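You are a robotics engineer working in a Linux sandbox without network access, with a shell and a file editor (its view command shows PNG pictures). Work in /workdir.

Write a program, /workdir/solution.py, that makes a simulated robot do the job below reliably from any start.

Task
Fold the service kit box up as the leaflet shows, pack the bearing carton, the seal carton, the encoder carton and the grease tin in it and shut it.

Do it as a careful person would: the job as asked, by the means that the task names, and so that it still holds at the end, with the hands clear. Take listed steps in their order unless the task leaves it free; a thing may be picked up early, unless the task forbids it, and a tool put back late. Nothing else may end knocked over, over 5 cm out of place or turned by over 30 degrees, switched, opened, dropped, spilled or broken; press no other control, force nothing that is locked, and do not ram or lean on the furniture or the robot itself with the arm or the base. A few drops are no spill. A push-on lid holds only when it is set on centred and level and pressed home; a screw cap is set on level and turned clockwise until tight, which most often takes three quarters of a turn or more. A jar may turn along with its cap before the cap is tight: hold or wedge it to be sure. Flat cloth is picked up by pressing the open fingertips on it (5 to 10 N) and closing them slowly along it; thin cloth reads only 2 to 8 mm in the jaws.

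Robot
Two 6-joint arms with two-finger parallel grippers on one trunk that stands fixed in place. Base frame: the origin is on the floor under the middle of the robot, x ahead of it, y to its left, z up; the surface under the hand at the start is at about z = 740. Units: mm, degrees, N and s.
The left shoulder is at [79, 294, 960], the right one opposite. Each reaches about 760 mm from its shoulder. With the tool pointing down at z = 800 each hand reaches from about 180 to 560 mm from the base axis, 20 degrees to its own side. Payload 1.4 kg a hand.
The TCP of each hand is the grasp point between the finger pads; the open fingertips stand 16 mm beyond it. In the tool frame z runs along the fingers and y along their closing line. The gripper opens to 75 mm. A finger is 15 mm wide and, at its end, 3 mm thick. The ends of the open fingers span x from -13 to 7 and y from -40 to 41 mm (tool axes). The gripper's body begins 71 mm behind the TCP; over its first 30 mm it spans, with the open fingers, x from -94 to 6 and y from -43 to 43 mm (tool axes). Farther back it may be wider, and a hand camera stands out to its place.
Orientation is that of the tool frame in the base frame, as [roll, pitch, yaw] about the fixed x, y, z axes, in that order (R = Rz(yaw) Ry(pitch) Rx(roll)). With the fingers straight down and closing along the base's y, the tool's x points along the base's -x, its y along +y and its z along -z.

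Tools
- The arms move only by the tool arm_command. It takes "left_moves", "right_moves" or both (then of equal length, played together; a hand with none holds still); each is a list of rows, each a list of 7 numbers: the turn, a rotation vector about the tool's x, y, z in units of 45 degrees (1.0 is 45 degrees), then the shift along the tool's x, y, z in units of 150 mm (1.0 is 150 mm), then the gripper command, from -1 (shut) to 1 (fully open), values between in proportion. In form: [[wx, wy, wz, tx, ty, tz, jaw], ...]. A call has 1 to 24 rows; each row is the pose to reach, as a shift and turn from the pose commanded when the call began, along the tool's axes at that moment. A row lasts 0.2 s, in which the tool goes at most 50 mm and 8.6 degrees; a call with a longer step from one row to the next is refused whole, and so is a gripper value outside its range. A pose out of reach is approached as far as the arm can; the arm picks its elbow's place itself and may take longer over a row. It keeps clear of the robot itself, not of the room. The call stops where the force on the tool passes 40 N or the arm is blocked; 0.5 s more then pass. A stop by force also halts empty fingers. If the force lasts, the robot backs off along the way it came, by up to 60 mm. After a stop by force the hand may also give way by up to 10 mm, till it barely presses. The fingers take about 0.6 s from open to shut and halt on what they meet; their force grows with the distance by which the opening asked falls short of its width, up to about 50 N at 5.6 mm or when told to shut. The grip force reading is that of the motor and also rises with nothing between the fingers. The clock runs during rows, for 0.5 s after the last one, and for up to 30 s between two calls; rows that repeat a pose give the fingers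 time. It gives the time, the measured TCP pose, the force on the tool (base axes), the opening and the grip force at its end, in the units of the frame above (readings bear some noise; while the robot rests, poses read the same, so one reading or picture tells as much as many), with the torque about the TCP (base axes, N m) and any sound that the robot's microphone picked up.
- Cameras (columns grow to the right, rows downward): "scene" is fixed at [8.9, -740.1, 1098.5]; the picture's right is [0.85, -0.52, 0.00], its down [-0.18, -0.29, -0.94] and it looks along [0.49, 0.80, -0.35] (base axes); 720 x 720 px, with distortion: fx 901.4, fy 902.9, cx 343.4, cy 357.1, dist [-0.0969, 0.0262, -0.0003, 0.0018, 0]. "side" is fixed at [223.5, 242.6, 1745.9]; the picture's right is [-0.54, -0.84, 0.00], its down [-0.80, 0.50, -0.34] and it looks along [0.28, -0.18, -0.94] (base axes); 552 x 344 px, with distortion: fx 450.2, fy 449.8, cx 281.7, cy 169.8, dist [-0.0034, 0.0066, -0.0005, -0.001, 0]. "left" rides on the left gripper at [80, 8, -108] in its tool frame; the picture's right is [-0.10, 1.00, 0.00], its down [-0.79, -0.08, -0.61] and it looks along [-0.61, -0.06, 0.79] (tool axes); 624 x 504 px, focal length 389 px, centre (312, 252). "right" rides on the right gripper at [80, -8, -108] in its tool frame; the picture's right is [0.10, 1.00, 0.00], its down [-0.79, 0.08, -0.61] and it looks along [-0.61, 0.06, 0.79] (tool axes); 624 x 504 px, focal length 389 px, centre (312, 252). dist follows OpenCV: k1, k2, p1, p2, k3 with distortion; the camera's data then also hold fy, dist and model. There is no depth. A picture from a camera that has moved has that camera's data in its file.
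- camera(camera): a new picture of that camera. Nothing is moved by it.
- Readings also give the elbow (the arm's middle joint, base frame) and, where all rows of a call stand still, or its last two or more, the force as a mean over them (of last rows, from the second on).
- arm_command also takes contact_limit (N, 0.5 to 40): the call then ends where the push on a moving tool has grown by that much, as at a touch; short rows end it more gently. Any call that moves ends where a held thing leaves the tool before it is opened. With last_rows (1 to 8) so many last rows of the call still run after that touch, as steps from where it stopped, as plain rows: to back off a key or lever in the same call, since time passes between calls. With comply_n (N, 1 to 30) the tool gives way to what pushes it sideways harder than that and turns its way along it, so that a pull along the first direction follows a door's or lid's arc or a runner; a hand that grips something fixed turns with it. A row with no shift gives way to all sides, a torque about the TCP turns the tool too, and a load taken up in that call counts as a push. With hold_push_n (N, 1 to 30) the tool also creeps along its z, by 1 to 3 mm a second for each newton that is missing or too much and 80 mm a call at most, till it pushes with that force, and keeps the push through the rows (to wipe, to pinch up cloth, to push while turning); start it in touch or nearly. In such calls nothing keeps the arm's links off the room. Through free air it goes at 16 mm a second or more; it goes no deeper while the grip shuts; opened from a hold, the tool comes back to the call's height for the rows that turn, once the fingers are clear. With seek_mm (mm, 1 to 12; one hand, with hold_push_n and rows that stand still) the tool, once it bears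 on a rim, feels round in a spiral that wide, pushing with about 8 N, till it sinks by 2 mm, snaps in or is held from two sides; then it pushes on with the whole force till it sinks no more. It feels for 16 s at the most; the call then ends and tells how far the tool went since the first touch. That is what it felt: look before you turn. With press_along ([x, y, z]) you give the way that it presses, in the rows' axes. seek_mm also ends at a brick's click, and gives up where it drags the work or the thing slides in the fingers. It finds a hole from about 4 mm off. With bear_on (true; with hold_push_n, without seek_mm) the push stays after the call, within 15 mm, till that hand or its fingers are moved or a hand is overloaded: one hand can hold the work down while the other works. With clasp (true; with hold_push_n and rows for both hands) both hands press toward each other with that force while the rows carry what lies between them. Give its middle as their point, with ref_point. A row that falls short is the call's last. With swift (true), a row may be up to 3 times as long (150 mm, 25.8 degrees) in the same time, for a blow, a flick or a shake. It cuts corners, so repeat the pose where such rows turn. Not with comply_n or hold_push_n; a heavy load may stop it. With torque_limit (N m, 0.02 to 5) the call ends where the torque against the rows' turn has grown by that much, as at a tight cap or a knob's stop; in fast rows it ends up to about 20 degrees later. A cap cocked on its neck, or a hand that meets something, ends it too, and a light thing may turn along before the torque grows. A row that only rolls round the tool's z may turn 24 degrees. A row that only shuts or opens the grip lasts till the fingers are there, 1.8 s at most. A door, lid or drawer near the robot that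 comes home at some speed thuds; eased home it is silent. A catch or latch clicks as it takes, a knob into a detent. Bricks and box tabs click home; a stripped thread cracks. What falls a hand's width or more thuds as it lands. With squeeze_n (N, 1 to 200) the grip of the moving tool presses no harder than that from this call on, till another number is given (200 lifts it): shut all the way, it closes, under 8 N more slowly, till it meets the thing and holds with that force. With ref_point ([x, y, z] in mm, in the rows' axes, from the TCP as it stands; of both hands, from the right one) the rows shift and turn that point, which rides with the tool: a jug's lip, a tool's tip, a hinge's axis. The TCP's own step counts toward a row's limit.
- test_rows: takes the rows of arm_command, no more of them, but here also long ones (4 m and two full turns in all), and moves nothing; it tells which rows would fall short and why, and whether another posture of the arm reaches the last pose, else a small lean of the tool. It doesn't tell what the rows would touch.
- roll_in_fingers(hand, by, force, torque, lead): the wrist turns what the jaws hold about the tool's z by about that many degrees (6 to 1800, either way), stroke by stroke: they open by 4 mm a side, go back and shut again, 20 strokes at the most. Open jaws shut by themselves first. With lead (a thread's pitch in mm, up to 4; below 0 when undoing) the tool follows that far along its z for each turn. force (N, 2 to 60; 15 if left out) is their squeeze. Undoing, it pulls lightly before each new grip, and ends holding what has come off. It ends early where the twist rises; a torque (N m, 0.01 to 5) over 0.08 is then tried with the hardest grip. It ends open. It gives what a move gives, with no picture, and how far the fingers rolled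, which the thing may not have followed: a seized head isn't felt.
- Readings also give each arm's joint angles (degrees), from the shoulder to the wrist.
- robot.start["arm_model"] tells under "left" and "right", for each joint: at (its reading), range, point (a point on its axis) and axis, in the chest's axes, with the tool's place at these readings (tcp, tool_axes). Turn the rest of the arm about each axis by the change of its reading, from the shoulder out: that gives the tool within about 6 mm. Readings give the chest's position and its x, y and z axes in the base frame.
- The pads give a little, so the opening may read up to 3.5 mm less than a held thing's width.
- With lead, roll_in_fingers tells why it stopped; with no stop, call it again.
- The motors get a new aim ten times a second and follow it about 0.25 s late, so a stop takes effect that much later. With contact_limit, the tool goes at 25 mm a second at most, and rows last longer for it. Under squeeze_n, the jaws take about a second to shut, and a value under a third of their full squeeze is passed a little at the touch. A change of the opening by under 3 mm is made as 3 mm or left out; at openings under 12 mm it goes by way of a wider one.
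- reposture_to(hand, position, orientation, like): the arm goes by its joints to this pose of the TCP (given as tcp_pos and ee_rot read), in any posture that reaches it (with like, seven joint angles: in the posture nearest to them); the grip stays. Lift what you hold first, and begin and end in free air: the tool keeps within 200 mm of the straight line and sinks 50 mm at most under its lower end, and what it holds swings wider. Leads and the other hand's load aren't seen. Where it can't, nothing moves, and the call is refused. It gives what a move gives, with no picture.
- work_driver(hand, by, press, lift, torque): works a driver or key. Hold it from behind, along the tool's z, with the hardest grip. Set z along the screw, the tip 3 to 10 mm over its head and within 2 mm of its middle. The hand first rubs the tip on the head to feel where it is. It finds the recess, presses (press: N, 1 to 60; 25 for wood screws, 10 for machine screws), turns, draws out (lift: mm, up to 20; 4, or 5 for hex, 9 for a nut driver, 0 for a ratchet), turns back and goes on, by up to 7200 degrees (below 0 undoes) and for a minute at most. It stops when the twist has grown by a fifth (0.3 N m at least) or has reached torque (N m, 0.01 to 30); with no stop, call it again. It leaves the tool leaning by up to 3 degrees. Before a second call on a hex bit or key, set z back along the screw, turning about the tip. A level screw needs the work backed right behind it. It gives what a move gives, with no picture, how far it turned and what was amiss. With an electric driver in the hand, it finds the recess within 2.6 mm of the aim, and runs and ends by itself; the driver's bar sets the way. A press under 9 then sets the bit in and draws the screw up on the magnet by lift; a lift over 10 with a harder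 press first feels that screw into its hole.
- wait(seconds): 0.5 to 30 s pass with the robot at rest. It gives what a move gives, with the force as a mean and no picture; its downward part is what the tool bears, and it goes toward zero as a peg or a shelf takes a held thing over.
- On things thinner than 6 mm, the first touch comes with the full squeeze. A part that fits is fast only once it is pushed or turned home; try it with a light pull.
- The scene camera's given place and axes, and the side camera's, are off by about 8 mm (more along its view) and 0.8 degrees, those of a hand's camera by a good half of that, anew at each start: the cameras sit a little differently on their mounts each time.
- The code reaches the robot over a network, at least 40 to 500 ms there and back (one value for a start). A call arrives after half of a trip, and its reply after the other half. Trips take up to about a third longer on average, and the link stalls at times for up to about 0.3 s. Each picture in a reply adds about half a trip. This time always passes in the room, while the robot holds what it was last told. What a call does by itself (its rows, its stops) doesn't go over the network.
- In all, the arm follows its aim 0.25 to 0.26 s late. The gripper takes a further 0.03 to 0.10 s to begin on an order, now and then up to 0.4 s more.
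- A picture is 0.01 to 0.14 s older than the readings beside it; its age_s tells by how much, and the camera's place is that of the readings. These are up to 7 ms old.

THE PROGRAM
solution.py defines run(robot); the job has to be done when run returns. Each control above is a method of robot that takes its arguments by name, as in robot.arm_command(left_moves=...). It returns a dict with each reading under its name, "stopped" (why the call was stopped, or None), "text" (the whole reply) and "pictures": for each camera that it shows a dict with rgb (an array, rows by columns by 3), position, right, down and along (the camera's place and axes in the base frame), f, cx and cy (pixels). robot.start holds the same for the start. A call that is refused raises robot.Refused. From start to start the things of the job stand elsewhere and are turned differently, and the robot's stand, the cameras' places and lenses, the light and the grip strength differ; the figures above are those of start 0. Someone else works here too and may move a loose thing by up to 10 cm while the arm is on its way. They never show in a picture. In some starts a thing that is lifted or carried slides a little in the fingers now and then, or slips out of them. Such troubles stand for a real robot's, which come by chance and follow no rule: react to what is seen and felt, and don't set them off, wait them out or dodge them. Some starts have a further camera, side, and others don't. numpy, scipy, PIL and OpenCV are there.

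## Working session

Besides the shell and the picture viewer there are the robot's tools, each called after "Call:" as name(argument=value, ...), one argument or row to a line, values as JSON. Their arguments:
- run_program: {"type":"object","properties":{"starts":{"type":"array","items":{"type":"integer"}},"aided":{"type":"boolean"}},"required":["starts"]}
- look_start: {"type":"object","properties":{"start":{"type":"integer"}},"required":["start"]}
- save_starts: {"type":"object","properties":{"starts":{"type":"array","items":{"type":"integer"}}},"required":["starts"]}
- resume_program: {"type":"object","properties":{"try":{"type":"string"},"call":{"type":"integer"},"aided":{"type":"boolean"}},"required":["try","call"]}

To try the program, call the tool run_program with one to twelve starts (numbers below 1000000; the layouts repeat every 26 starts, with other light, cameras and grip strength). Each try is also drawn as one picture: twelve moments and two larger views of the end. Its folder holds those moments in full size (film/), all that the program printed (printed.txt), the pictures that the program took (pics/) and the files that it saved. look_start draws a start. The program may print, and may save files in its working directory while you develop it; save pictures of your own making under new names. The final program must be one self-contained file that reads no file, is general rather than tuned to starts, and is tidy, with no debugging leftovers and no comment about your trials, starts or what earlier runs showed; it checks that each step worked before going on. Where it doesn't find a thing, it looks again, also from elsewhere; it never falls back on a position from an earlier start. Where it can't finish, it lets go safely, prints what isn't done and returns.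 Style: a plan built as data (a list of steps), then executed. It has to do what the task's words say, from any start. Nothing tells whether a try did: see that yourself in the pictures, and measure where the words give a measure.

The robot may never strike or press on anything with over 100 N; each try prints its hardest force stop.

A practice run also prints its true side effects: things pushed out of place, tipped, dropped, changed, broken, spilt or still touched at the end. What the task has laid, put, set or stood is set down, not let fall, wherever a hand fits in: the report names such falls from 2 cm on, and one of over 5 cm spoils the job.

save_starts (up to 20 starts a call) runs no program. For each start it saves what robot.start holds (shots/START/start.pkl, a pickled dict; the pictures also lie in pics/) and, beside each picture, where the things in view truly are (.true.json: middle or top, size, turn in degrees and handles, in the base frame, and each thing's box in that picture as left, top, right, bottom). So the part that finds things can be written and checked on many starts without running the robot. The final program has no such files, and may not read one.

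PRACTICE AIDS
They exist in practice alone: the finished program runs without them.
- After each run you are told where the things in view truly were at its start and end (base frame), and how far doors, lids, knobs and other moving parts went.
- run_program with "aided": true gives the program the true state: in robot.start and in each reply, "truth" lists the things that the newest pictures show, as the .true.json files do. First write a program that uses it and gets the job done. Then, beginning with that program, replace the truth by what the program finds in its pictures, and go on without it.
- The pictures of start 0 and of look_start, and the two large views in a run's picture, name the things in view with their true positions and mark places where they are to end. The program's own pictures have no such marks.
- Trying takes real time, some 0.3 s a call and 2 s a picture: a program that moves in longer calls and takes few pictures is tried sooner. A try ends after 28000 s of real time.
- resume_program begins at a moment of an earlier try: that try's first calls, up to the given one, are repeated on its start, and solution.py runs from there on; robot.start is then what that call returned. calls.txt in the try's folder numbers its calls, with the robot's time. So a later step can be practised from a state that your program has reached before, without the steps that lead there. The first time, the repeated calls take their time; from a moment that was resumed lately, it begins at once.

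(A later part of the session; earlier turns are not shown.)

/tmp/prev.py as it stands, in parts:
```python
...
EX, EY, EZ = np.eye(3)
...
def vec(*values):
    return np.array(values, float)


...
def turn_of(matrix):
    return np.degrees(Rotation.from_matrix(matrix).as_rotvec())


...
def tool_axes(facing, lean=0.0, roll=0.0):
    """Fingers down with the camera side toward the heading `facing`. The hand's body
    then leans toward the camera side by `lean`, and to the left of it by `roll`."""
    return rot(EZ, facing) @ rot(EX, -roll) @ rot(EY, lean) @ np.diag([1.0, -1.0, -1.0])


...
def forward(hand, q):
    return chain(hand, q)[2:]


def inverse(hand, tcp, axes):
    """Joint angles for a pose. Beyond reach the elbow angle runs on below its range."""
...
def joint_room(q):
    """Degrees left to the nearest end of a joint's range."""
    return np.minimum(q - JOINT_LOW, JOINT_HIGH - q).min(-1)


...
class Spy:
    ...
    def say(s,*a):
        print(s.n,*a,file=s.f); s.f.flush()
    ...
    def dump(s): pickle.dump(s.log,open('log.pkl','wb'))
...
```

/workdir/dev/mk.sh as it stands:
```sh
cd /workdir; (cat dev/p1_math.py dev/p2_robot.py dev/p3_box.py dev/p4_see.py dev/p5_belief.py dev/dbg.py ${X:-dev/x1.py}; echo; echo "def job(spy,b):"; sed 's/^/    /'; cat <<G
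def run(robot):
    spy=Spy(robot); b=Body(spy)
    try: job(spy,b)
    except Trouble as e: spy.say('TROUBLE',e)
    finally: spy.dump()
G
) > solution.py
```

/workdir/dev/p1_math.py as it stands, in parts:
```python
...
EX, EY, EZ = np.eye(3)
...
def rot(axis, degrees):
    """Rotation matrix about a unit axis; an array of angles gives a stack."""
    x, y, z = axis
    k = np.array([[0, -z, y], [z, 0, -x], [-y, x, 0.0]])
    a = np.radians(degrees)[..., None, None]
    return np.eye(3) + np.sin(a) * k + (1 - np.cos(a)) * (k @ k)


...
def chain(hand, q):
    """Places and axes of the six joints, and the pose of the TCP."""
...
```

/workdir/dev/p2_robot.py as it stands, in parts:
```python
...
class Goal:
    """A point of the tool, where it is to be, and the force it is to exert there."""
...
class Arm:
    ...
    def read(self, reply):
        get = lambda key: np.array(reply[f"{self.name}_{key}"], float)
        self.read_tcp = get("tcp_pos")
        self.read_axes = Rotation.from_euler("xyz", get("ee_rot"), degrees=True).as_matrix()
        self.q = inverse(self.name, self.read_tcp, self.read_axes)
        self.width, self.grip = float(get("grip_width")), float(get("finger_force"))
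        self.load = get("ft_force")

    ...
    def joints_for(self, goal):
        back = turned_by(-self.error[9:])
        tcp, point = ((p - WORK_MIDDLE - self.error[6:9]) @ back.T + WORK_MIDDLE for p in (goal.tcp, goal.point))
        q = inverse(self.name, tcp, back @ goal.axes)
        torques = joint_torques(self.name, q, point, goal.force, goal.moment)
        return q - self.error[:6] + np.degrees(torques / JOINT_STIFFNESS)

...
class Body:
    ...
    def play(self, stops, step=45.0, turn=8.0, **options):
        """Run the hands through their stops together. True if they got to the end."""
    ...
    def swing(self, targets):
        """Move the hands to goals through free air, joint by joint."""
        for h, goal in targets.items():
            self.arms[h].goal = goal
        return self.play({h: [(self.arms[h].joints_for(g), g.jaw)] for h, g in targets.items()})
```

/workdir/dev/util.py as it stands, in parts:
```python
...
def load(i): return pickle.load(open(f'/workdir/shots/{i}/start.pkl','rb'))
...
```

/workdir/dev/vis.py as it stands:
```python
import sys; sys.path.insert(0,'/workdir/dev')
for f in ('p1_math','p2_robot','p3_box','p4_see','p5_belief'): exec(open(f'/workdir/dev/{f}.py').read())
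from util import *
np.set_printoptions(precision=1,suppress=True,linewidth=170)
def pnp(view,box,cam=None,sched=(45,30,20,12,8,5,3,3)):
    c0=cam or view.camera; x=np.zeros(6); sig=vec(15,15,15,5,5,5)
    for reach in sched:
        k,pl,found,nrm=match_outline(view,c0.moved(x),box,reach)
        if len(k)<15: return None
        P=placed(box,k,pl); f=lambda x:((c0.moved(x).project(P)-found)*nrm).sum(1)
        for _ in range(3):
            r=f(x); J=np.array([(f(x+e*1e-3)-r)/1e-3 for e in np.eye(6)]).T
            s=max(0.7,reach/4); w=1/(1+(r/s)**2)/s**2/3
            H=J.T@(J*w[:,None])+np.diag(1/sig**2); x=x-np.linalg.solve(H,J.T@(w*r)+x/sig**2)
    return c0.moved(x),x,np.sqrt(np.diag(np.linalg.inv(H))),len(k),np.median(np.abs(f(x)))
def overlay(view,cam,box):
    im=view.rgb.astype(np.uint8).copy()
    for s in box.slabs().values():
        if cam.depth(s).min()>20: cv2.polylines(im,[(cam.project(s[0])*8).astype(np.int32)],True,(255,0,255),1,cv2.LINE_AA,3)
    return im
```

Call:
run_program(
  starts=[17],
  aided=true,
)

```text
start 17: the program ran to its end; ended at 40 s after 26 calls; force stops 0; side effects: sk box is still touched; picture: runs/028_start17/film.png
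truly, at the start (base frame, mm): service kit box middle [391.0, -77.0, 741.0], turned 0.0 degrees; bearing carton middle [302.0, -438.0, 748.0], turned 109.0 degrees; service kit box inside top [391.0, -75.0, 743.0], turned 0.0 degrees; seal carton middle [438.0, -441.0, 748.0], turned -105.0 degrees; encoder carton middle [551.0, 367.0, 749.0], turned 67.0 degrees; grease tin middle [265.0, 311.0, 749.0], turned 45.0 degrees; service kit box left back ear middle [273.0, 31.0, 741.0], turned to 0.0 degrees (shut 90.0, open 0.0); service kit box left lid wing middle [284.0, 138.0, 741.0], turned to 0.0 degrees (shut 90.0, open 0.0); service kit box back wall middle [391.0, 31.0, 741.0], turned to -0.0 degrees (shut 90.0, open 0.0); service kit box left side middle [272.0, -76.0, 741.0], turned to 0.0 degrees (shut 90.0, open 0.0); service kit box lid middle [391.0, 134.0, 741.0], turned to 0.0 degrees (shut 90.0, open 0.0); service kit box left front ear middle [272.0, -184.0, 741.0], turned to -0.0 degrees (shut 90.0, open 0.0); service kit box front wall middle [390.0, -185.0, 741.0], turned to -0.0 degrees (shut 90.0, open 0.0); service kit box wall top middle [390.0, -215.0, 741.0], turned to -0.0 degrees (shut 90.0, open 0.0); service kit box inner wall middle [390.0, -244.0, 741.0], turned to -0.0 degrees (shut 90.0, open 0.0); service kit box lid flap middle [391.0, 233.0, 741.0], turned to 0.0 degrees (shut 90.0, open 0.0)
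truly, at the end (base frame, mm): service kit box middle [386.0, -70.0, 741.0], turned 0.0 degrees; bearing carton middle [302.0, -438.0, 748.0], turned 109.0 degrees; service kit box inside top [386.0, -69.0, 743.0], turned 0.0 degrees; seal carton middle [438.0, -441.0, 748.0], turned -105.0 degrees; encoder carton middle [551.0, 367.0, 749.0], turned 67.0 degrees; grease tin middle [265.0, 311.0, 749.0], turned 45.0 degrees; service kit box back wall middle [386.0, 38.0, 741.0], turned to 0.0 degrees (shut 90.0, open 0.0); service kit box right side middle [504.0, -70.0, 742.0], turned to 0.1 degrees (shut 90.0, open 0.0); service kit box right back ear middle [504.0, 38.0, 742.0], turned to 0.1 degrees (shut 90.0, open 0.0); service kit box front wall middle [387.0, -179.0, 742.0], turned to 0.0 degrees (shut 90.0, open 0.0); service kit box left side middle [268.0, -71.0, 742.0], turned to 0.1 degrees (shut 90.0, open 0.0); service kit box right front ear middle [505.0, -177.0, 742.0], turned to 0.0 degrees (shut 90.0, open 0.0); service kit box wall top middle [387.0, -209.0, 742.0], turned to -0.0 degrees (shut 90.0, open 0.0); service kit box left back ear middle [268.0, 37.0, 742.0], turned to 0.1 degrees (shut 90.0, open 0.0); service kit box left front ear middle [269.0, -178.0, 742.0], turned to -0.0 degrees (shut 90.0, open 0.0); service kit box lid middle [385.0, 141.0, 742.0], turned to -0.0 degrees (shut 90.0, open 0.0)
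truly, parts that move: service kit box left back ear turns from 90 (shut) to 0 (open) degrees: 0 at the start, 0 to 0.1 on the way, 0.1 at the end; service kit box left lid wing turns from 90 (shut) to 0 (open) degrees: 0 at the start, 0 to 0 on the way, 0 at the end; service kit box back wall turns from 90 (shut) to 0 (open) degrees: -0 at the start, -0 to 0.1 on the way, 0 at the end; service kit box left side turns from 90 (shut) to 0 (open) degrees: 0 at the start, 0 to 0.1 on the way, 0.1 at the end; service kit box lid turns from 90 (shut) to 0 (open) degrees: 0 at the start, -0.1 to 0 on the way, -0 at the end; service kit box left front ear turns from 90 (shut) to 0 (open) degrees: -0 at the start, -0 to -0 on the way, -0 at the end; service kit box front wall turns from 90 (shut) to 0 (open) degrees: -0 at the start, -0 to 0.1 on the way, 0 at the end; service kit box wall top turns from 90 (shut) to 0 (open) degrees: -0 at the start, -0 to -0 on the way, -0 at the end
```

```bash
cd /workdir; cat runs/028_*/trace.txt | sed 's/\.0\b//g' | cut -c1-150
```

```text
7 down o1 z-0 ph-10 F[2, 2, 18] A0 54mm 1° | pin [1, 0, 19] 77mm 11° [-1.  3. -4.] [391, -77, 741] 0
8 push o-4 z1 ph-10 F[6, -4, 17] A0 81mm 13° | pin [-6, -2, 17] 63mm 10° [ 5.  3. -2.] [391, -77, 741] 0
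9    ! right hand out of reach, approached as far as the arm can: row 4 (row 4: the arm would meet the other arm; short by 23 mm and 3 degrees)
9 up o16 z20 ph6 F[2, -4, 10] A0 0mm 0° | pin [-7, -1, 17] 64mm 10° [ 5.  3. -2.] [391, -77, 741] 0
11 snap  box [390, -77, 741] 0 0
13    ! left hand out of reach, approached as far as the arm can: row 6 (row 6: the arm would meet the other arm; short by 12 mm and 0 degrees)
13 CHECKPOINT 13
14    ! right hand out of reach, approached as far as the arm can: row 11 (row 11: joint 4 at its end (1 is at the shoulder); short by 28 mm and 8 deg
18    ! right hand out of reach, approached as far as the arm can: row 8 (row 8: the arm would meet the other arm; short by 12 mm and 3 degrees)
19    ! right hand out of reach, approached as far as the arm can: row 1 (row 1: the arm would meet the other arm; short by 27 mm and 5 degrees)
20    ! right hand out of reach, approached as far as the arm can: row 1 (row 1: the arm would meet the other arm; short by 8 mm and 1 degrees)
20 down o-41 z94 ph-1 F[11, -11, 0] A0 0mm 0° | pin [-2, 2, 18] 88mm 12° [-5.  4. -4.] [390, -77, 741] 0
21    ! right hand out of reach, approached as far as the arm can: row 1 (row 1: the arm would meet the other arm; short by 11 mm and 2 degrees)
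21 push o-41 z94 ph-1 F[11, -12, 0] A0 0mm 0° | pin [-2, 2, 18] 125mm 20° [-0.  0. -3.] [390, -77, 741] 0
22    ! right hand out of reach, approached as far as the arm can: row 1 (row 1: the arm would meet the other arm; short by 18 mm and 6 degrees)
22 up o-41 z94 ph-1 F[11, -11, 0] A0 0mm 0° | pin [-3, 2, 18] 129mm 21° [-0.  0. -3.] [390, -77, 741] 0
23    ! left hand out of reach, approached as far as the arm can: row 1 (row 1: the arm would meet the other arm; short by 5 mm and 1 degrees)
23    ! right hand out of reach, approached as far as the arm can: row 1 (row 1: the arm would meet the other arm; short by 11 mm and 5 degrees)
24 snap  box [390, -77, 741] 0 0
26    ! left hand out of reach, approached as far as the arm can: row 4 (row 4: the arm would meet the other arm; short by 20 mm and 0 degrees)
26 CHECKPOINT 26
```

```bash
cd /workdir; ls runs/028_*/film runs/028_*/pics; python - <<'E'
import cv2,glob,numpy as np
f=sorted(glob.glob('/workdir/runs/028_*/film/*.png')); ims=[cv2.imread(x) for x in f]; print(ims[0].shape)
cv2.imwrite('/workdir/tmp/s.png',np.hstack([ims[3],ims[10]]))
E
```

```text
runs/028_start17/film:
00_0s.png
01_6s.png
02_6s.png
03_12s.png
04_18s.png
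05_18s.png
06_25s.png
07_25s.png
08_33s.png
09_39s.png
10_39s.png
11_40s.png

runs/028_start17/pics:
000_left.json
000_left.png
000_right.json
000_right.png
000_scene.json
000_scene.png
000_side.json
000_side.png
014_right.json
014_right.png
029_right.json
029_right.png
(400, 640, 3)
```

View /workdir/tmp/s.png

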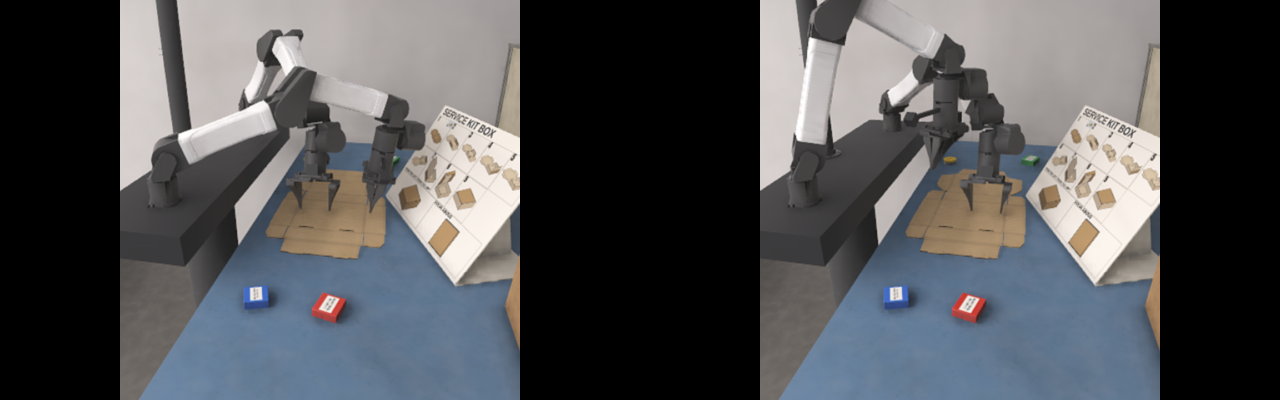

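```bash
cd /workdir; X=dev/x2.py bash dev/mk.sh <<'E'
import re
rng=np.random.default_rng(0); out=[]
def rand(h,lo=(290,-200),hi=(520,200)):
    while True:
        g=Goal(vec(rng.uniform(lo[0],hi[0]),rng.uniform(lo[1],hi[1]),rng.uniform(830,900)),tool_axes(rng.uniform(0,360),rng.uniform(-20,35),rng.uniform(-30,30)),75)
        q=b.arms[h].joints_for(g)
        if joint_room(q)>4: return q
def rows(h,Q):
    t0,r0=b.arms[h].commanded; R=[]
    for q in Q:
        t,r=forward(h,q); R.append([float(x) for x in (*turn_of(r0.T@r)/45,*r0.T@(t-t0)/150,1)])
    return R
def test(h,o,q1,n0=3):
    q0=b.arms[h].q; Q=q0+(q1-q0)*np.r_[np.linspace(0,.45,n0+1)[1:],np.linspace(.45,1,25-n0)[1:]][:,None]
    try: r=robot_.test_rows(**{h+'_moves':rows(h,Q)})
    except robot_.Refused as e: return
    out.append((h,Q,b.arms[o].q.copy(),r['text']))
robot_=spy.r
b.swing({'left':Goal(vec(330,420,930),tool_axes(180),75),'right':Goal(vec(330,-420,930),tool_axes(180),75)})
for k in range(9):
    h,o=('right','left') if k%3 else ('left','right')
    q=rand(o,(310,-120),(480,120)); b.play({o:[(q,75)]})
    for i in range(40): test(h,o,rand(h))
    b.swing({o:Goal(vec(330,420 if o=='left' else -420,930),tool_axes(180),75)})
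for h,o in (('right','left'),('left','right')):
    for i in range(90):
        q=rand(h,(130,-300),(280,300)); t,r=forward(h,q); q=inverse(h,t-EZ*rng.uniform(0,80),r)
        if joint_room(q)>2: test(h,o,q)
pickle.dump(out,open('tests.pkl','wb'))
for x in out[:6]: spy.say(x[3][:400])
E
```

```text
(no output)
```

Call:
run_program(
  starts=[17],
  aided=true,
)

```text
start 17: the program ran to its end; ended at 141 s after 558 calls; force stops 0; side effects: none; picture: runs/029_start17/film.png
truly, at the start (base frame, mm): service kit box middle [391.0, -77.0, 741.0], turned 0.0 degrees; bearing carton middle [302.0, -438.0, 748.0], turned 109.0 degrees; service kit box inside top [391.0, -75.0, 743.0], turned 0.0 degrees; seal carton middle [438.0, -441.0, 748.0], turned -105.0 degrees; encoder carton middle [551.0, 367.0, 749.0], turned 67.0 degrees; grease tin middle [265.0, 311.0, 749.0], turned 45.0 degrees; service kit box left back ear middle [273.0, 31.0, 741.0], turned to 0.0 degrees (shut 90.0, open 0.0); service kit box left lid wing middle [284.0, 138.0, 741.0], turned to 0.0 degrees (shut 90.0, open 0.0); service kit box back wall middle [391.0, 31.0, 741.0], turned to -0.0 degrees (shut 90.0, open 0.0); service kit box left side middle [272.0, -76.0, 741.0], turned to 0.0 degrees (shut 90.0, open 0.0); service kit box lid middle [391.0, 134.0, 741.0], turned to 0.0 degrees (shut 90.0, open 0.0); service kit box left front ear middle [272.0, -184.0, 741.0], turned to -0.0 degrees (shut 90.0, open 0.0); service kit box front wall middle [390.0, -185.0, 741.0], turned to -0.0 degrees (shut 90.0, open 0.0); service kit box wall top middle [390.0, -215.0, 741.0], turned to -0.0 degrees (shut 90.0, open 0.0); service kit box inner wall middle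 [390.0, -244.0, 741.0], turned to -0.0 degrees (shut 90.0, open 0.0); service kit box lid flap middle [391.0, 233.0, 741.0], turned to 0.0 degrees (shut 90.0, open 0.0)
truly, at the end (base frame, mm): service kit box middle [391.0, -77.0, 741.0], turned 0.0 degrees; bearing carton middle [302.0, -438.0, 748.0], turned 109.0 degrees; service kit box inside top [391.0, -75.0, 743.0], turned 0.0 degrees; seal carton middle [438.0, -441.0, 748.0], turned -105.0 degrees; encoder carton middle [551.0, 367.0, 749.0], turned 67.0 degrees; grease tin middle [265.0, 311.0, 749.0], turned 45.0 degrees; service kit box inner wall middle [390.0, -244.0, 741.0], turned to -0.0 degrees (shut 90.0, open 0.0); service kit box lid flap middle [391.0, 233.0, 741.0], turned to 0.0 degrees (shut 90.0, open 0.0); service kit box wall top middle [390.0, -215.0, 741.0], turned to -0.0 degrees (shut 90.0, open 0.0); service kit box front wall middle [390.0, -185.0, 741.0], turned to -0.0 degrees (shut 90.0, open 0.0); service kit box left front ear middle [272.0, -184.0, 741.0], turned to -0.0 degrees (shut 90.0, open 0.0); service kit box left lid wing middle [284.0, 138.0, 741.0], turned to 0.0 degrees (shut 90.0, open 0.0); service kit box lid middle [391.0, 134.0, 741.0], turned to 0.0 degrees (shut 90.0, open 0.0); service kit box right front ear middle [508.0, -185.0, 741.0], turned to -0.0 degrees (shut 90.0, open 0.0); service kit box right lid wing middle [499.0, 138.0, 741.0], turned to 0.0 degrees (shut 90.0, open 0.0); service kit box left side middle [272.0, -76.0, 741.0], turned to 0.0 degrees (shut 90.0, open 0.0)
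truly, parts that move: service kit box left back ear turns from 90 (shut) to 0 (open) degrees: 0 at the start, 0 to 0 on the way, 0 at the end; service kit box left lid wing turns from 90 (shut) to 0 (open) degrees: 0 at the start, 0 to 0 on the way, 0 at the end; service kit box back wall turns from 90 (shut) to 0 (open) degrees: -0 at the start, -0 to -0 on the way, -0 at the end; service kit box left side turns from 90 (shut) to 0 (open) degrees: 0 at the start, 0 to 0 on the way, 0 at the end; service kit box lid turns from 90 (shut) to 0 (open) degrees: 0 at the start, 0 to 0 on the way, 0 at the end; service kit box left front ear turns from 90 (shut) to 0 (open) degrees: -0 at the start, -0 to -0 on the way, -0 at the end; service kit box front wall turns from 90 (shut) to 0 (open) degrees: -0 at the start, -0 to -0 on the way, -0 at the end; service kit box wall top turns from 90 (shut) to 0 (open) degrees: -0 at the start, -0 to -0 on the way, -0 at the end
```

```bash
cd /workdir; cat runs/029_*/trace.txt | cut -c1-420
```

```text
19 every row is in reach
19 every row is in reach
19 left hand would fall short: row 20, 21, 22, 23, 24 (row 20: the arm would meet the other arm; short by 10.0 mm and 2.0 degrees; no clear posture reaches the last pose from here; it does with the tool turned by [4.0, -14.0, -3.0] degrees about the base axes)
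19 left hand would fall short: row 18, 19, 20, 21, 22, 23, 24 (row 18: the arm would meet the other arm; short by 12.0 mm and 1.0 degrees; no clear posture reaches the last pose from here)
19 left hand would fall short: row 18, 19, 20, 21, 22, 23, 24 (row 18: the arm would meet the other arm; short by 7.0 mm and 1.0 degrees; no clear posture reaches the last pose from here)
19 left hand would fall short: row 17, 18, 19, 20, 21, 22, 23, 24 (row 17: the arm would meet the other arm; short by 14.0 mm and 1.0 degrees; no clear posture reaches the last pose from here)
```

```bash
cd /workdir; cat > dev/p1b_shape.py <<'E'


# ------------------------------------------------------ the robot's shape

def limbs(hand, q, jaw=75.0):
    """The arm as capsules: ends (..., n, 2, 3). Their radii are LIMB_RADII."""
    places, spins, tcp, axes = chain(hand, q)
    shoulder, elbow, knuckle, wrist = (places[..., k, :] for k in (1, 2, 3, 4))
    pitch, out = spins[..., 1, :], -spins[..., 4, :]
    crank = elbow + rot(EZ, q[..., 0]) @ rot(EY, q[..., 1] + q[..., 2] - 90) @ vec(60, 0, 60)
    ends = [(shoulder, elbow), (elbow, crank), (crank, knuckle), (knuckle - 12 * pitch, knuckle + 12 * pitch),
            (knuckle, wrist + 60 * out), (wrist, wrist + 72 * out)]
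    y = jaw / 2
    tool = [((-44, 0, -170), (-44, 0, -100)), ((-10, 0, -128), (88, 0, -124)),
            ((-80, -30, -72), (-80, 30, -72)), ((-44, -30, -78), (-44, 30, -78)), ((-10, -30, -72), (-10, 30, -72))]
    for s in (-1, 1):
        tool += [((-4, s * (y + 11), -50), (-2, s * (y + 7), -25)), ((-80, s * (y + 11), -48), (-30, s * (y + 7), -20))]
    ends = np.stack([np.stack(pair, -2) for pair in ends], -3)
    tool = np.einsum("...ij,nkj->...nki", axes, np.array(tool, float)) + tcp[..., None, None, :]
    return np.concatenate([ends, tool], -3)


LIMB_RADII = vec(35, 35, 30, 35, 28, 36, 32, 22, 18, 18, 18, 13, 13, 13, 13)


def segment_gaps(a, b):
    """Distances between all segments of a and all of b."""
    p, d = a[..., :, None, 0, :], (a[..., 1, :] - a[..., 0, :])[..., :, None, :]
    q, e = b[..., None, :, 0, :], (b[..., 1, :] - b[..., 0, :])[..., None, :, :]
    dot = lambda x, y: (x * y).sum(-1)
    r = p - q
    dd, ee, de, dr, er = dot(d, d), dot(e, e), dot(d, e), dot(d, r), dot(e, r)
    s = np.clip((de * er - dr * ee) / (dd * ee - de ** 2 + 1e-6), 0, 1)
    t = np.clip((de * s + er) / ee, 0, 1)
    s = np.clip((de * t - dr) / dd, 0, 1)
    return np.linalg.norm(r + s[..., None] * d - t[..., None] * e, axis=-1)
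E
sed -i "s/('p1_math',/('p1_math','p1b_shape',/" dev/vis.py; sed -i 's#dev/p1_math.py#dev/p1_math.py dev/p1b_shape.py#' dev/mk.sh
cat > dev/coll.py <<'E'
exec(open('/workdir/dev/vis.py').read())
import pickle,re,collections
T=pickle.load(open('/workdir/runs/029_start17/tests.pkl','rb')); names='up elb fore knu link J5 J6 cam b1 b2 b3 f f f f'.split()
A=collections.defaultdict(list); Bd=[]; why=collections.Counter(); oks=[]
for h,Q,qo,t in T:
    o='left' if h=='right' else 'right'; m=re.search(r'\(row (\d+): ([^;]*); short by ([\d.]+)',t); k=int(m[1])-1 if m else 24; why[m[2][:30] if m else 'ok']+=1
    G=segment_gaps(limbs(h,Q),limbs(o,qo))-LIMB_RADII[:,None]-LIMB_RADII
    if m and 'other arm' in m[2] and k>3:
        i,j=np.unravel_index(G[k].argmin(),G[k].shape); A[tuple(sorted((names[i],names[j])))].append((G[k-1].min(),G[k].min()))
    if m and 'body' in m[2] and k>3: Bd.append((h,Q[k-1],Q[k]))
    if k>0: oks.append((h,Q[:k],G[:k].min()))
print(why)
for k,v in sorted(A.items(),key=lambda x:-len(x[1])): v=np.array(v); print(k,len(v),'first short gap',np.percentile(v[:,1],[10,50,100]),'last ok',np.percentile(v[:,0],[0,50]))
def plate(h,q):
    L=limbs(h,q)[...,3:,:,:]; P=L[...,:1,:]+(L[...,1:,:]-L[...,:1,:])*np.linspace(0,1,6)[:,None]
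    return P,LIMB_RADII[3:]
for xe,z0,z1 in ((130,880,920),(150,880,920),(170,880,920),(150,860,915),(170,850,915)):
    def gap(h,q):
        P,r=plate(h,q); d=np.hypot(np.maximum(P[...,0]-xe,0),np.maximum(np.abs(P[...,2]-(z0+z1)/2)-(z1-z0)/2,0)).min(-1)-r; return d
    v=np.array([(gap(h,a).min(),gap(h,b).min()) for h,a,b in Bd]); print(xe,z0,z1,len(v),np.percentile(v[:,1],[10,50,90,100]),np.percentile(v[:,0],[0,10,50]),min(gap(h,Q).min() for h,Q,_ in oks).round())
E
python dev/coll.py
```

```text
Counter({'the arm would meet the other a': 239, 'ok': 216, "the arm would meet the robot's": 84})
('J5', 'J5') 67 first short gap [-24.8 -14.6   3.8] last ok [-22.8  -3.8]
('b1', 'f') 21 first short gap [-29.4 -22.2  -3. ] last ok [-29.9 -14. ]
('J5', 'b1') 17 first short gap [-10.8  -2.8   7.9] last ok [-4.6  9.1]
('J6', 'cam') 15 first short gap [-42.5 -32.6  -2.9] last ok [-41.7 -23.8]
('f', 'f') 15 first short gap [-21.8 -16.2  13.6] last ok [-29.2 -12.8]
('J5', 'cam') 11 first short gap [-24.2 -16.1 -10. ] last ok [-19.4 -11.3]
('b1', 'cam') 11 first short gap [-35.4 -22.2  -6.4] last ok [-39.8 -17.2]
('J5', 'knu') 10 first short gap [-9.3 -5.6  6.3] last ok [-3.7  5.2]
('cam', 'cam') 9 first short gap [-34.5 -21.   -4.9] last ok [-31.5 -17.6]
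('cam', 'f') 9 first short gap [-29.8 -10.1  -3.7] last ok [-30.7 -15. ]
('J6', 'f') 6 first short gap [-27.1 -22.7  -3.1] last ok [-29.9 -22. ]
('J5', 'f') 5 first short gap [-9.  -1.3  9.7] last ok [-0.   7.2]
('b3', 'f') 5 first short gap [-27.5 -22.4 -10.1] last ok [-26.  -18.2]
('b2', 'f') 5 first short gap [-23.6 -20.7 -17.6] last ok [-21.8 -19. ]
('J5', 'J6') 4 first short gap [-16.5 -12.5  -4.4] last ok [-7.8  1.3]
('fore', 'knu') 4 first short gap [-3.9  2.7  6.8] last ok [-1.7  6.7]
('J5', 'link') 4 first short gap [-4.6 -1.2  4.7] last ok [3.7 9. ]
('b1', 'b3') 3 first short gap [-26.5 -19.4  -9.4] last ok [-31.5  -8.1]
('J5', 'elb') 3 first short gap [ 5.3 11.  13. ] last ok [ 3.9 17.8]
('b1', 'b2') 3 first short gap [-30.9 -28.4 -23. ] last ok [-28.4 -26.7]
('b1', 'b1') 3 first short gap [-33.3 -26.9 -20.4] last ok [-26.9 -25.2]
('b3', 'cam') 2 first short gap [-22.1 -21.7 -21.1] last ok [-28.7 -26.5]
('b2', 'cam') 2 first short gap [-30.4 -15.5   3.2] last ok [-33.3 -18.3]
('b2', 'b3') 1 first short gap [-16.6 -16.6 -16.6] last ok [-9.4 -9.4]
('elb', 'link') 1 first short gap [17.2 17.2 17.2] last ok [21.2 21.2]
('J5', 'b2') 1 first short gap [-6.8 -6.8 -6.8] last ok [6.8 6.8]
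('J6', 'b1') 1 first short gap [-10.9 -10.9 -10.9] last ok [-2.4 -2.4]
('b1', 'up') 1 first short gap [7.4 7.4 7.4] last ok [30.7 30.7]
130 880 920 84 [-15.1   5.3  31.7  60.7] [-22.  -12.9  14.9] -22.0
150 880 920 84 [-18.   -6.   13.8  57.5] [-22. -18.   1.] -22.0
170 880 920 84 [-20.7 -13.    2.4  38.9] [-22. -18. -13.] -22.0
150 860 915 84 [-18.   -6.3  14.9  59.3] [-22.  -16.5   3.2] -22.0
170 850 915 84 [-19.2 -13.   -0.9  41.9] [-22. -18. -13.] -22.0
```

```bash
cd /workdir; ls; ls dev; wc -l dev/*; cat dev/mk.sh; cat dev/p1_math.py dev/p1b_shape.py
```

```text
dev
pics
runs
shots
solution.py
start0
tmp
cal1.py
cal2.py
cal3.py
coll.py
core0.py
dbg.py
exp0.py
kin0.py
mk.sh
mk0.sh
p1_math.py
p1b_shape.py
p2_robot.py
p3_box.py
p4_see.py
p5_belief.py
sheet.py
util.py
vis.py
x1.py
x2.py
   15 dev/cal1.py
   38 dev/cal2.py
   11 dev/cal3.py
   20 dev/coll.py
   66 dev/core0.py
   33 dev/dbg.py
   55 dev/exp0.py
   21 dev/kin0.py
    8 dev/mk.sh
    1 dev/mk0.sh
  125 dev/p1_math.py
   36 dev/p1b_shape.py
  170 dev/p2_robot.py
   87 dev/p3_box.py
  153 dev/p4_see.py
  136 dev/p5_belief.py
   16 dev/sheet.py
   26 dev/util.py
   20 dev/vis.py
   46 dev/x1.py
  124 dev/x2.py
 1207 total
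cd /workdir; (cat dev/p1_math.py dev/p1b_shape.py dev/p2_robot.py dev/p3_box.py dev/p4_see.py dev/p5_belief.py dev/dbg.py ${X:-dev/x1.py}; echo; echo "def job(spy,b):"; sed 's/^/    /'; cat <<G
def run(robot):
    spy=Spy(robot); b=Body(spy)
    try: job(spy,b)
    except Trouble as e: spy.say('TROUBLE',e)
    finally: spy.dump()
G
) > solution.py
import math
from dataclasses import dataclass, field, replace

import cv2
import numpy as np
from scipy.spatial.transform import Rotation

EX, EY, EZ = np.eye(3)
HANDS = ("left", "right")


# ---------------------------------------------------------------- geometry

def vec(*values):
    return np.array(values, float)


def unit(v):
    return np.asarray(v, float) / np.linalg.norm(v)


def sind(a):
    return np.sin(np.radians(a))


def cosd(a):
    return np.cos(np.radians(a))


def rot(axis, degrees):
    """Rotation matrix about a unit axis; an array of angles gives a stack."""
    x, y, z = axis
    k = np.array([[0, -z, y], [z, 0, -x], [-y, x, 0.0]])
    a = np.radians(degrees)[..., None, None]
    return np.eye(3) + np.sin(a) * k + (1 - np.cos(a)) * (k @ k)


def turn_of(matrix):
    return np.degrees(Rotation.from_matrix(matrix).as_rotvec())


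def turned_by(turn):
    return Rotation.from_rotvec(np.radians(turn)).as_matrix()


def wrap(degrees):
    return (degrees + 180.0) % 360.0 - 180.0


def heading(v):
    return math.degrees(math.atan2(v[1], v[0]))


def apply(matrices, vectors):
    return np.einsum("...ij,...j->...i", matrices, vectors)


def tool_axes(facing, lean=0.0, roll=0.0):
    """Fingers down with the camera side toward the heading `facing`. The hand's body
    then leans toward the camera side by `lean`, and to the left of it by `roll`."""
    return rot(EZ, facing) @ rot(EX, -roll) @ rot(EY, lean) @ np.diag([1.0, -1.0, -1.0])


# -------------------------------------------------------------- kinematics

ARM_BASE = {"left": vec(60, 300, 960), "right": vec(60, -300, 960)}
SHOULDER_OFFSET, UPPER_ARM, WRIST_LINK = 20.0, 264.0, 74.0
FOREARM = vec(245, 0, 60)
WRIST_IN_TOOL = vec(-44, 0, -166.3)
TOOL_AT_REST = np.diag([-1.0, 1.0, -1.0])
JOINT_LOW = vec(-145, -88, 24, -88, -88, -118)
JOINT_HIGH = vec(145, 118, 175, 88, 88, 118)
JOINT_STIFFNESS = vec(80, 80, 80, 20, 10, 10)  # N m / rad


def chain(hand, q):
    """Places and axes of the six joints, and the pose of the TCP."""
    q = np.asarray(q, float)
    r1 = rot(EZ, q[..., 0])
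    r2 = r1 @ rot(EY, q[..., 1])
    r3 = r2 @ rot(EY, q[..., 2] - 90)
    r4 = r3 @ rot(EY, q[..., 3] - 90)
    r5 = r4 @ rot(EX, -q[..., 4])
    axes = r5 @ rot(EZ, -q[..., 5]) @ TOOL_AT_REST
    shoulder = ARM_BASE[hand] + SHOULDER_OFFSET * r1[..., 0]
    elbow = shoulder + UPPER_ARM * r2[..., 2]
    knuckle = elbow + r3 @ FOREARM
    wrist = knuckle - WRIST_LINK * r4[..., 2]
    places = np.stack([ARM_BASE[hand] + 0 * wrist, shoulder, elbow, knuckle, wrist, wrist], -2)
    pitch = r1[..., 1]
    spins = np.stack([r1[..., 2], pitch, pitch, pitch, -r4[..., 0], -r5[..., 2]], -2)
    return places, spins, wrist - axes @ WRIST_IN_TOOL, axes


def forward(hand, q):
    return chain(hand, q)[2:]


def inverse(hand, tcp, axes):
    """Joint angles for a pose. Beyond reach the elbow angle runs on below its range."""
    w = tcp + axes @ WRIST_IN_TOOL - ARM_BASE[hand]
    q1 = np.degrees(np.arctan2(w[..., 1], w[..., 0]))
    m = rot(EZ, -q1) @ axes @ TOOL_AT_REST
    q5 = np.degrees(np.arcsin(np.clip(m[..., 1, 2], -1, 1)))
    pitch = np.degrees(np.arctan2(m[..., 0, 2], m[..., 2, 2]))
    q6 = np.degrees(np.arctan2(-m[..., 1, 0], m[..., 1, 1]))
    out = np.hypot(w[..., 0], w[..., 1]) - SHOULDER_OFFSET + WRIST_LINK * sind(pitch)
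    up = w[..., 2] + WRIST_LINK * cosd(pitch)
    fore, span = np.linalg.norm(FOREARM), np.hypot(out, up)
    cos_bend = (span ** 2 - UPPER_ARM ** 2 - fore ** 2) / (2 * UPPER_ARM * fore)
    bend = np.degrees(np.arccos(np.clip(cos_bend, -1, 1)))
    q2 = np.degrees(np.arctan2(out, up) - np.arctan2(fore * sind(bend), UPPER_ARM + fore * cosd(bend)))
    q3 = bend + heading(FOREARM[::2])
    q4 = wrap(pitch + 180 - q2 - q3)
    return np.stack([q1, q2, q3 - np.maximum(span - UPPER_ARM - fore, 0) / 3, q4, q5, q6], -1)


def joint_room(q):
    """Degrees left to the nearest end of a joint's range."""
    return np.minimum(q - JOINT_LOW, JOINT_HIGH - q).min(-1)


def joint_torques(hand, q, point, force, moment=(0, 0, 0)):
    places, spins = chain(hand, q)[:2]
    return np.cross(spins, point - places) @ force / 1000 + spins @ np.asarray(moment, float)


# ------------------------------------------------------ the robot's shape

def limbs(hand, q, jaw=75.0):
    """The arm as capsules: ends (..., n, 2, 3). Their radii are LIMB_RADII."""
    places, spins, tcp, axes = chain(hand, q)
    shoulder, elbow, knuckle, wrist = (places[..., k, :] for k in (1, 2, 3, 4))
    pitch, out = spins[..., 1, :], -spins[..., 4, :]
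    crank = elbow + rot(EZ, q[..., 0]) @ rot(EY, q[..., 1] + q[..., 2] - 90) @ vec(60, 0, 60)
    ends = [(shoulder, elbow), (elbow, crank), (crank, knuckle), (knuckle - 12 * pitch, knuckle + 12 * pitch),
            (knuckle, wrist + 60 * out), (wrist, wrist + 72 * out)]
    y = jaw / 2
    tool = [((-44, 0, -170), (-44, 0, -100)), ((-10, 0, -128), (88, 0, -124)),
            ((-80, -30, -72), (-80, 30, -72)), ((-44, -30, -78), (-44, 30, -78)), ((-10, -30, -72), (-10, 30, -72))]
    for s in (-1, 1):
        tool += [((-4, s * (y + 11), -50), (-2, s * (y + 7), -25)), ((-80, s * (y + 11), -48), (-30, s * (y + 7), -20))]
    ends = np.stack([np.stack(pair, -2) for pair in ends], -3)
    tool = np.einsum("...ij,nkj->...nki", axes, np.array(tool, float)) + tcp[..., None, None, :]
    return np.concatenate([ends, tool], -3)


LIMB_RADII = vec(35, 35, 30, 35, 28, 36, 32, 22, 18, 18, 18, 13, 13, 13, 13)


def segment_gaps(a, b):
    """Distances between all segments of a and all of b."""
    p, d = a[..., :, None, 0, :], (a[..., 1, :] - a[..., 0, :])[..., :, None, :]
    q, e = b[..., None, :, 0, :], (b[..., 1, :] - b[..., 0, :])[..., None, :, :]
    dot = lambda x, y: (x * y).sum(-1)
    r = p - q
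    dd, ee, de, dr, er = dot(d, d), dot(e, e), dot(d, e), dot(d, r), dot(e, r)
    s = np.clip((de * er - dr * ee) / (dd * ee - de ** 2 + 1e-6), 0, 1)
    t = np.clip((de * s + er) / ee, 0, 1)
    s = np.clip((de * t - dr) / dd, 0, 1)
    return np.linalg.norm(r + s[..., None] * d - t[..., None] * e, axis=-1)
```

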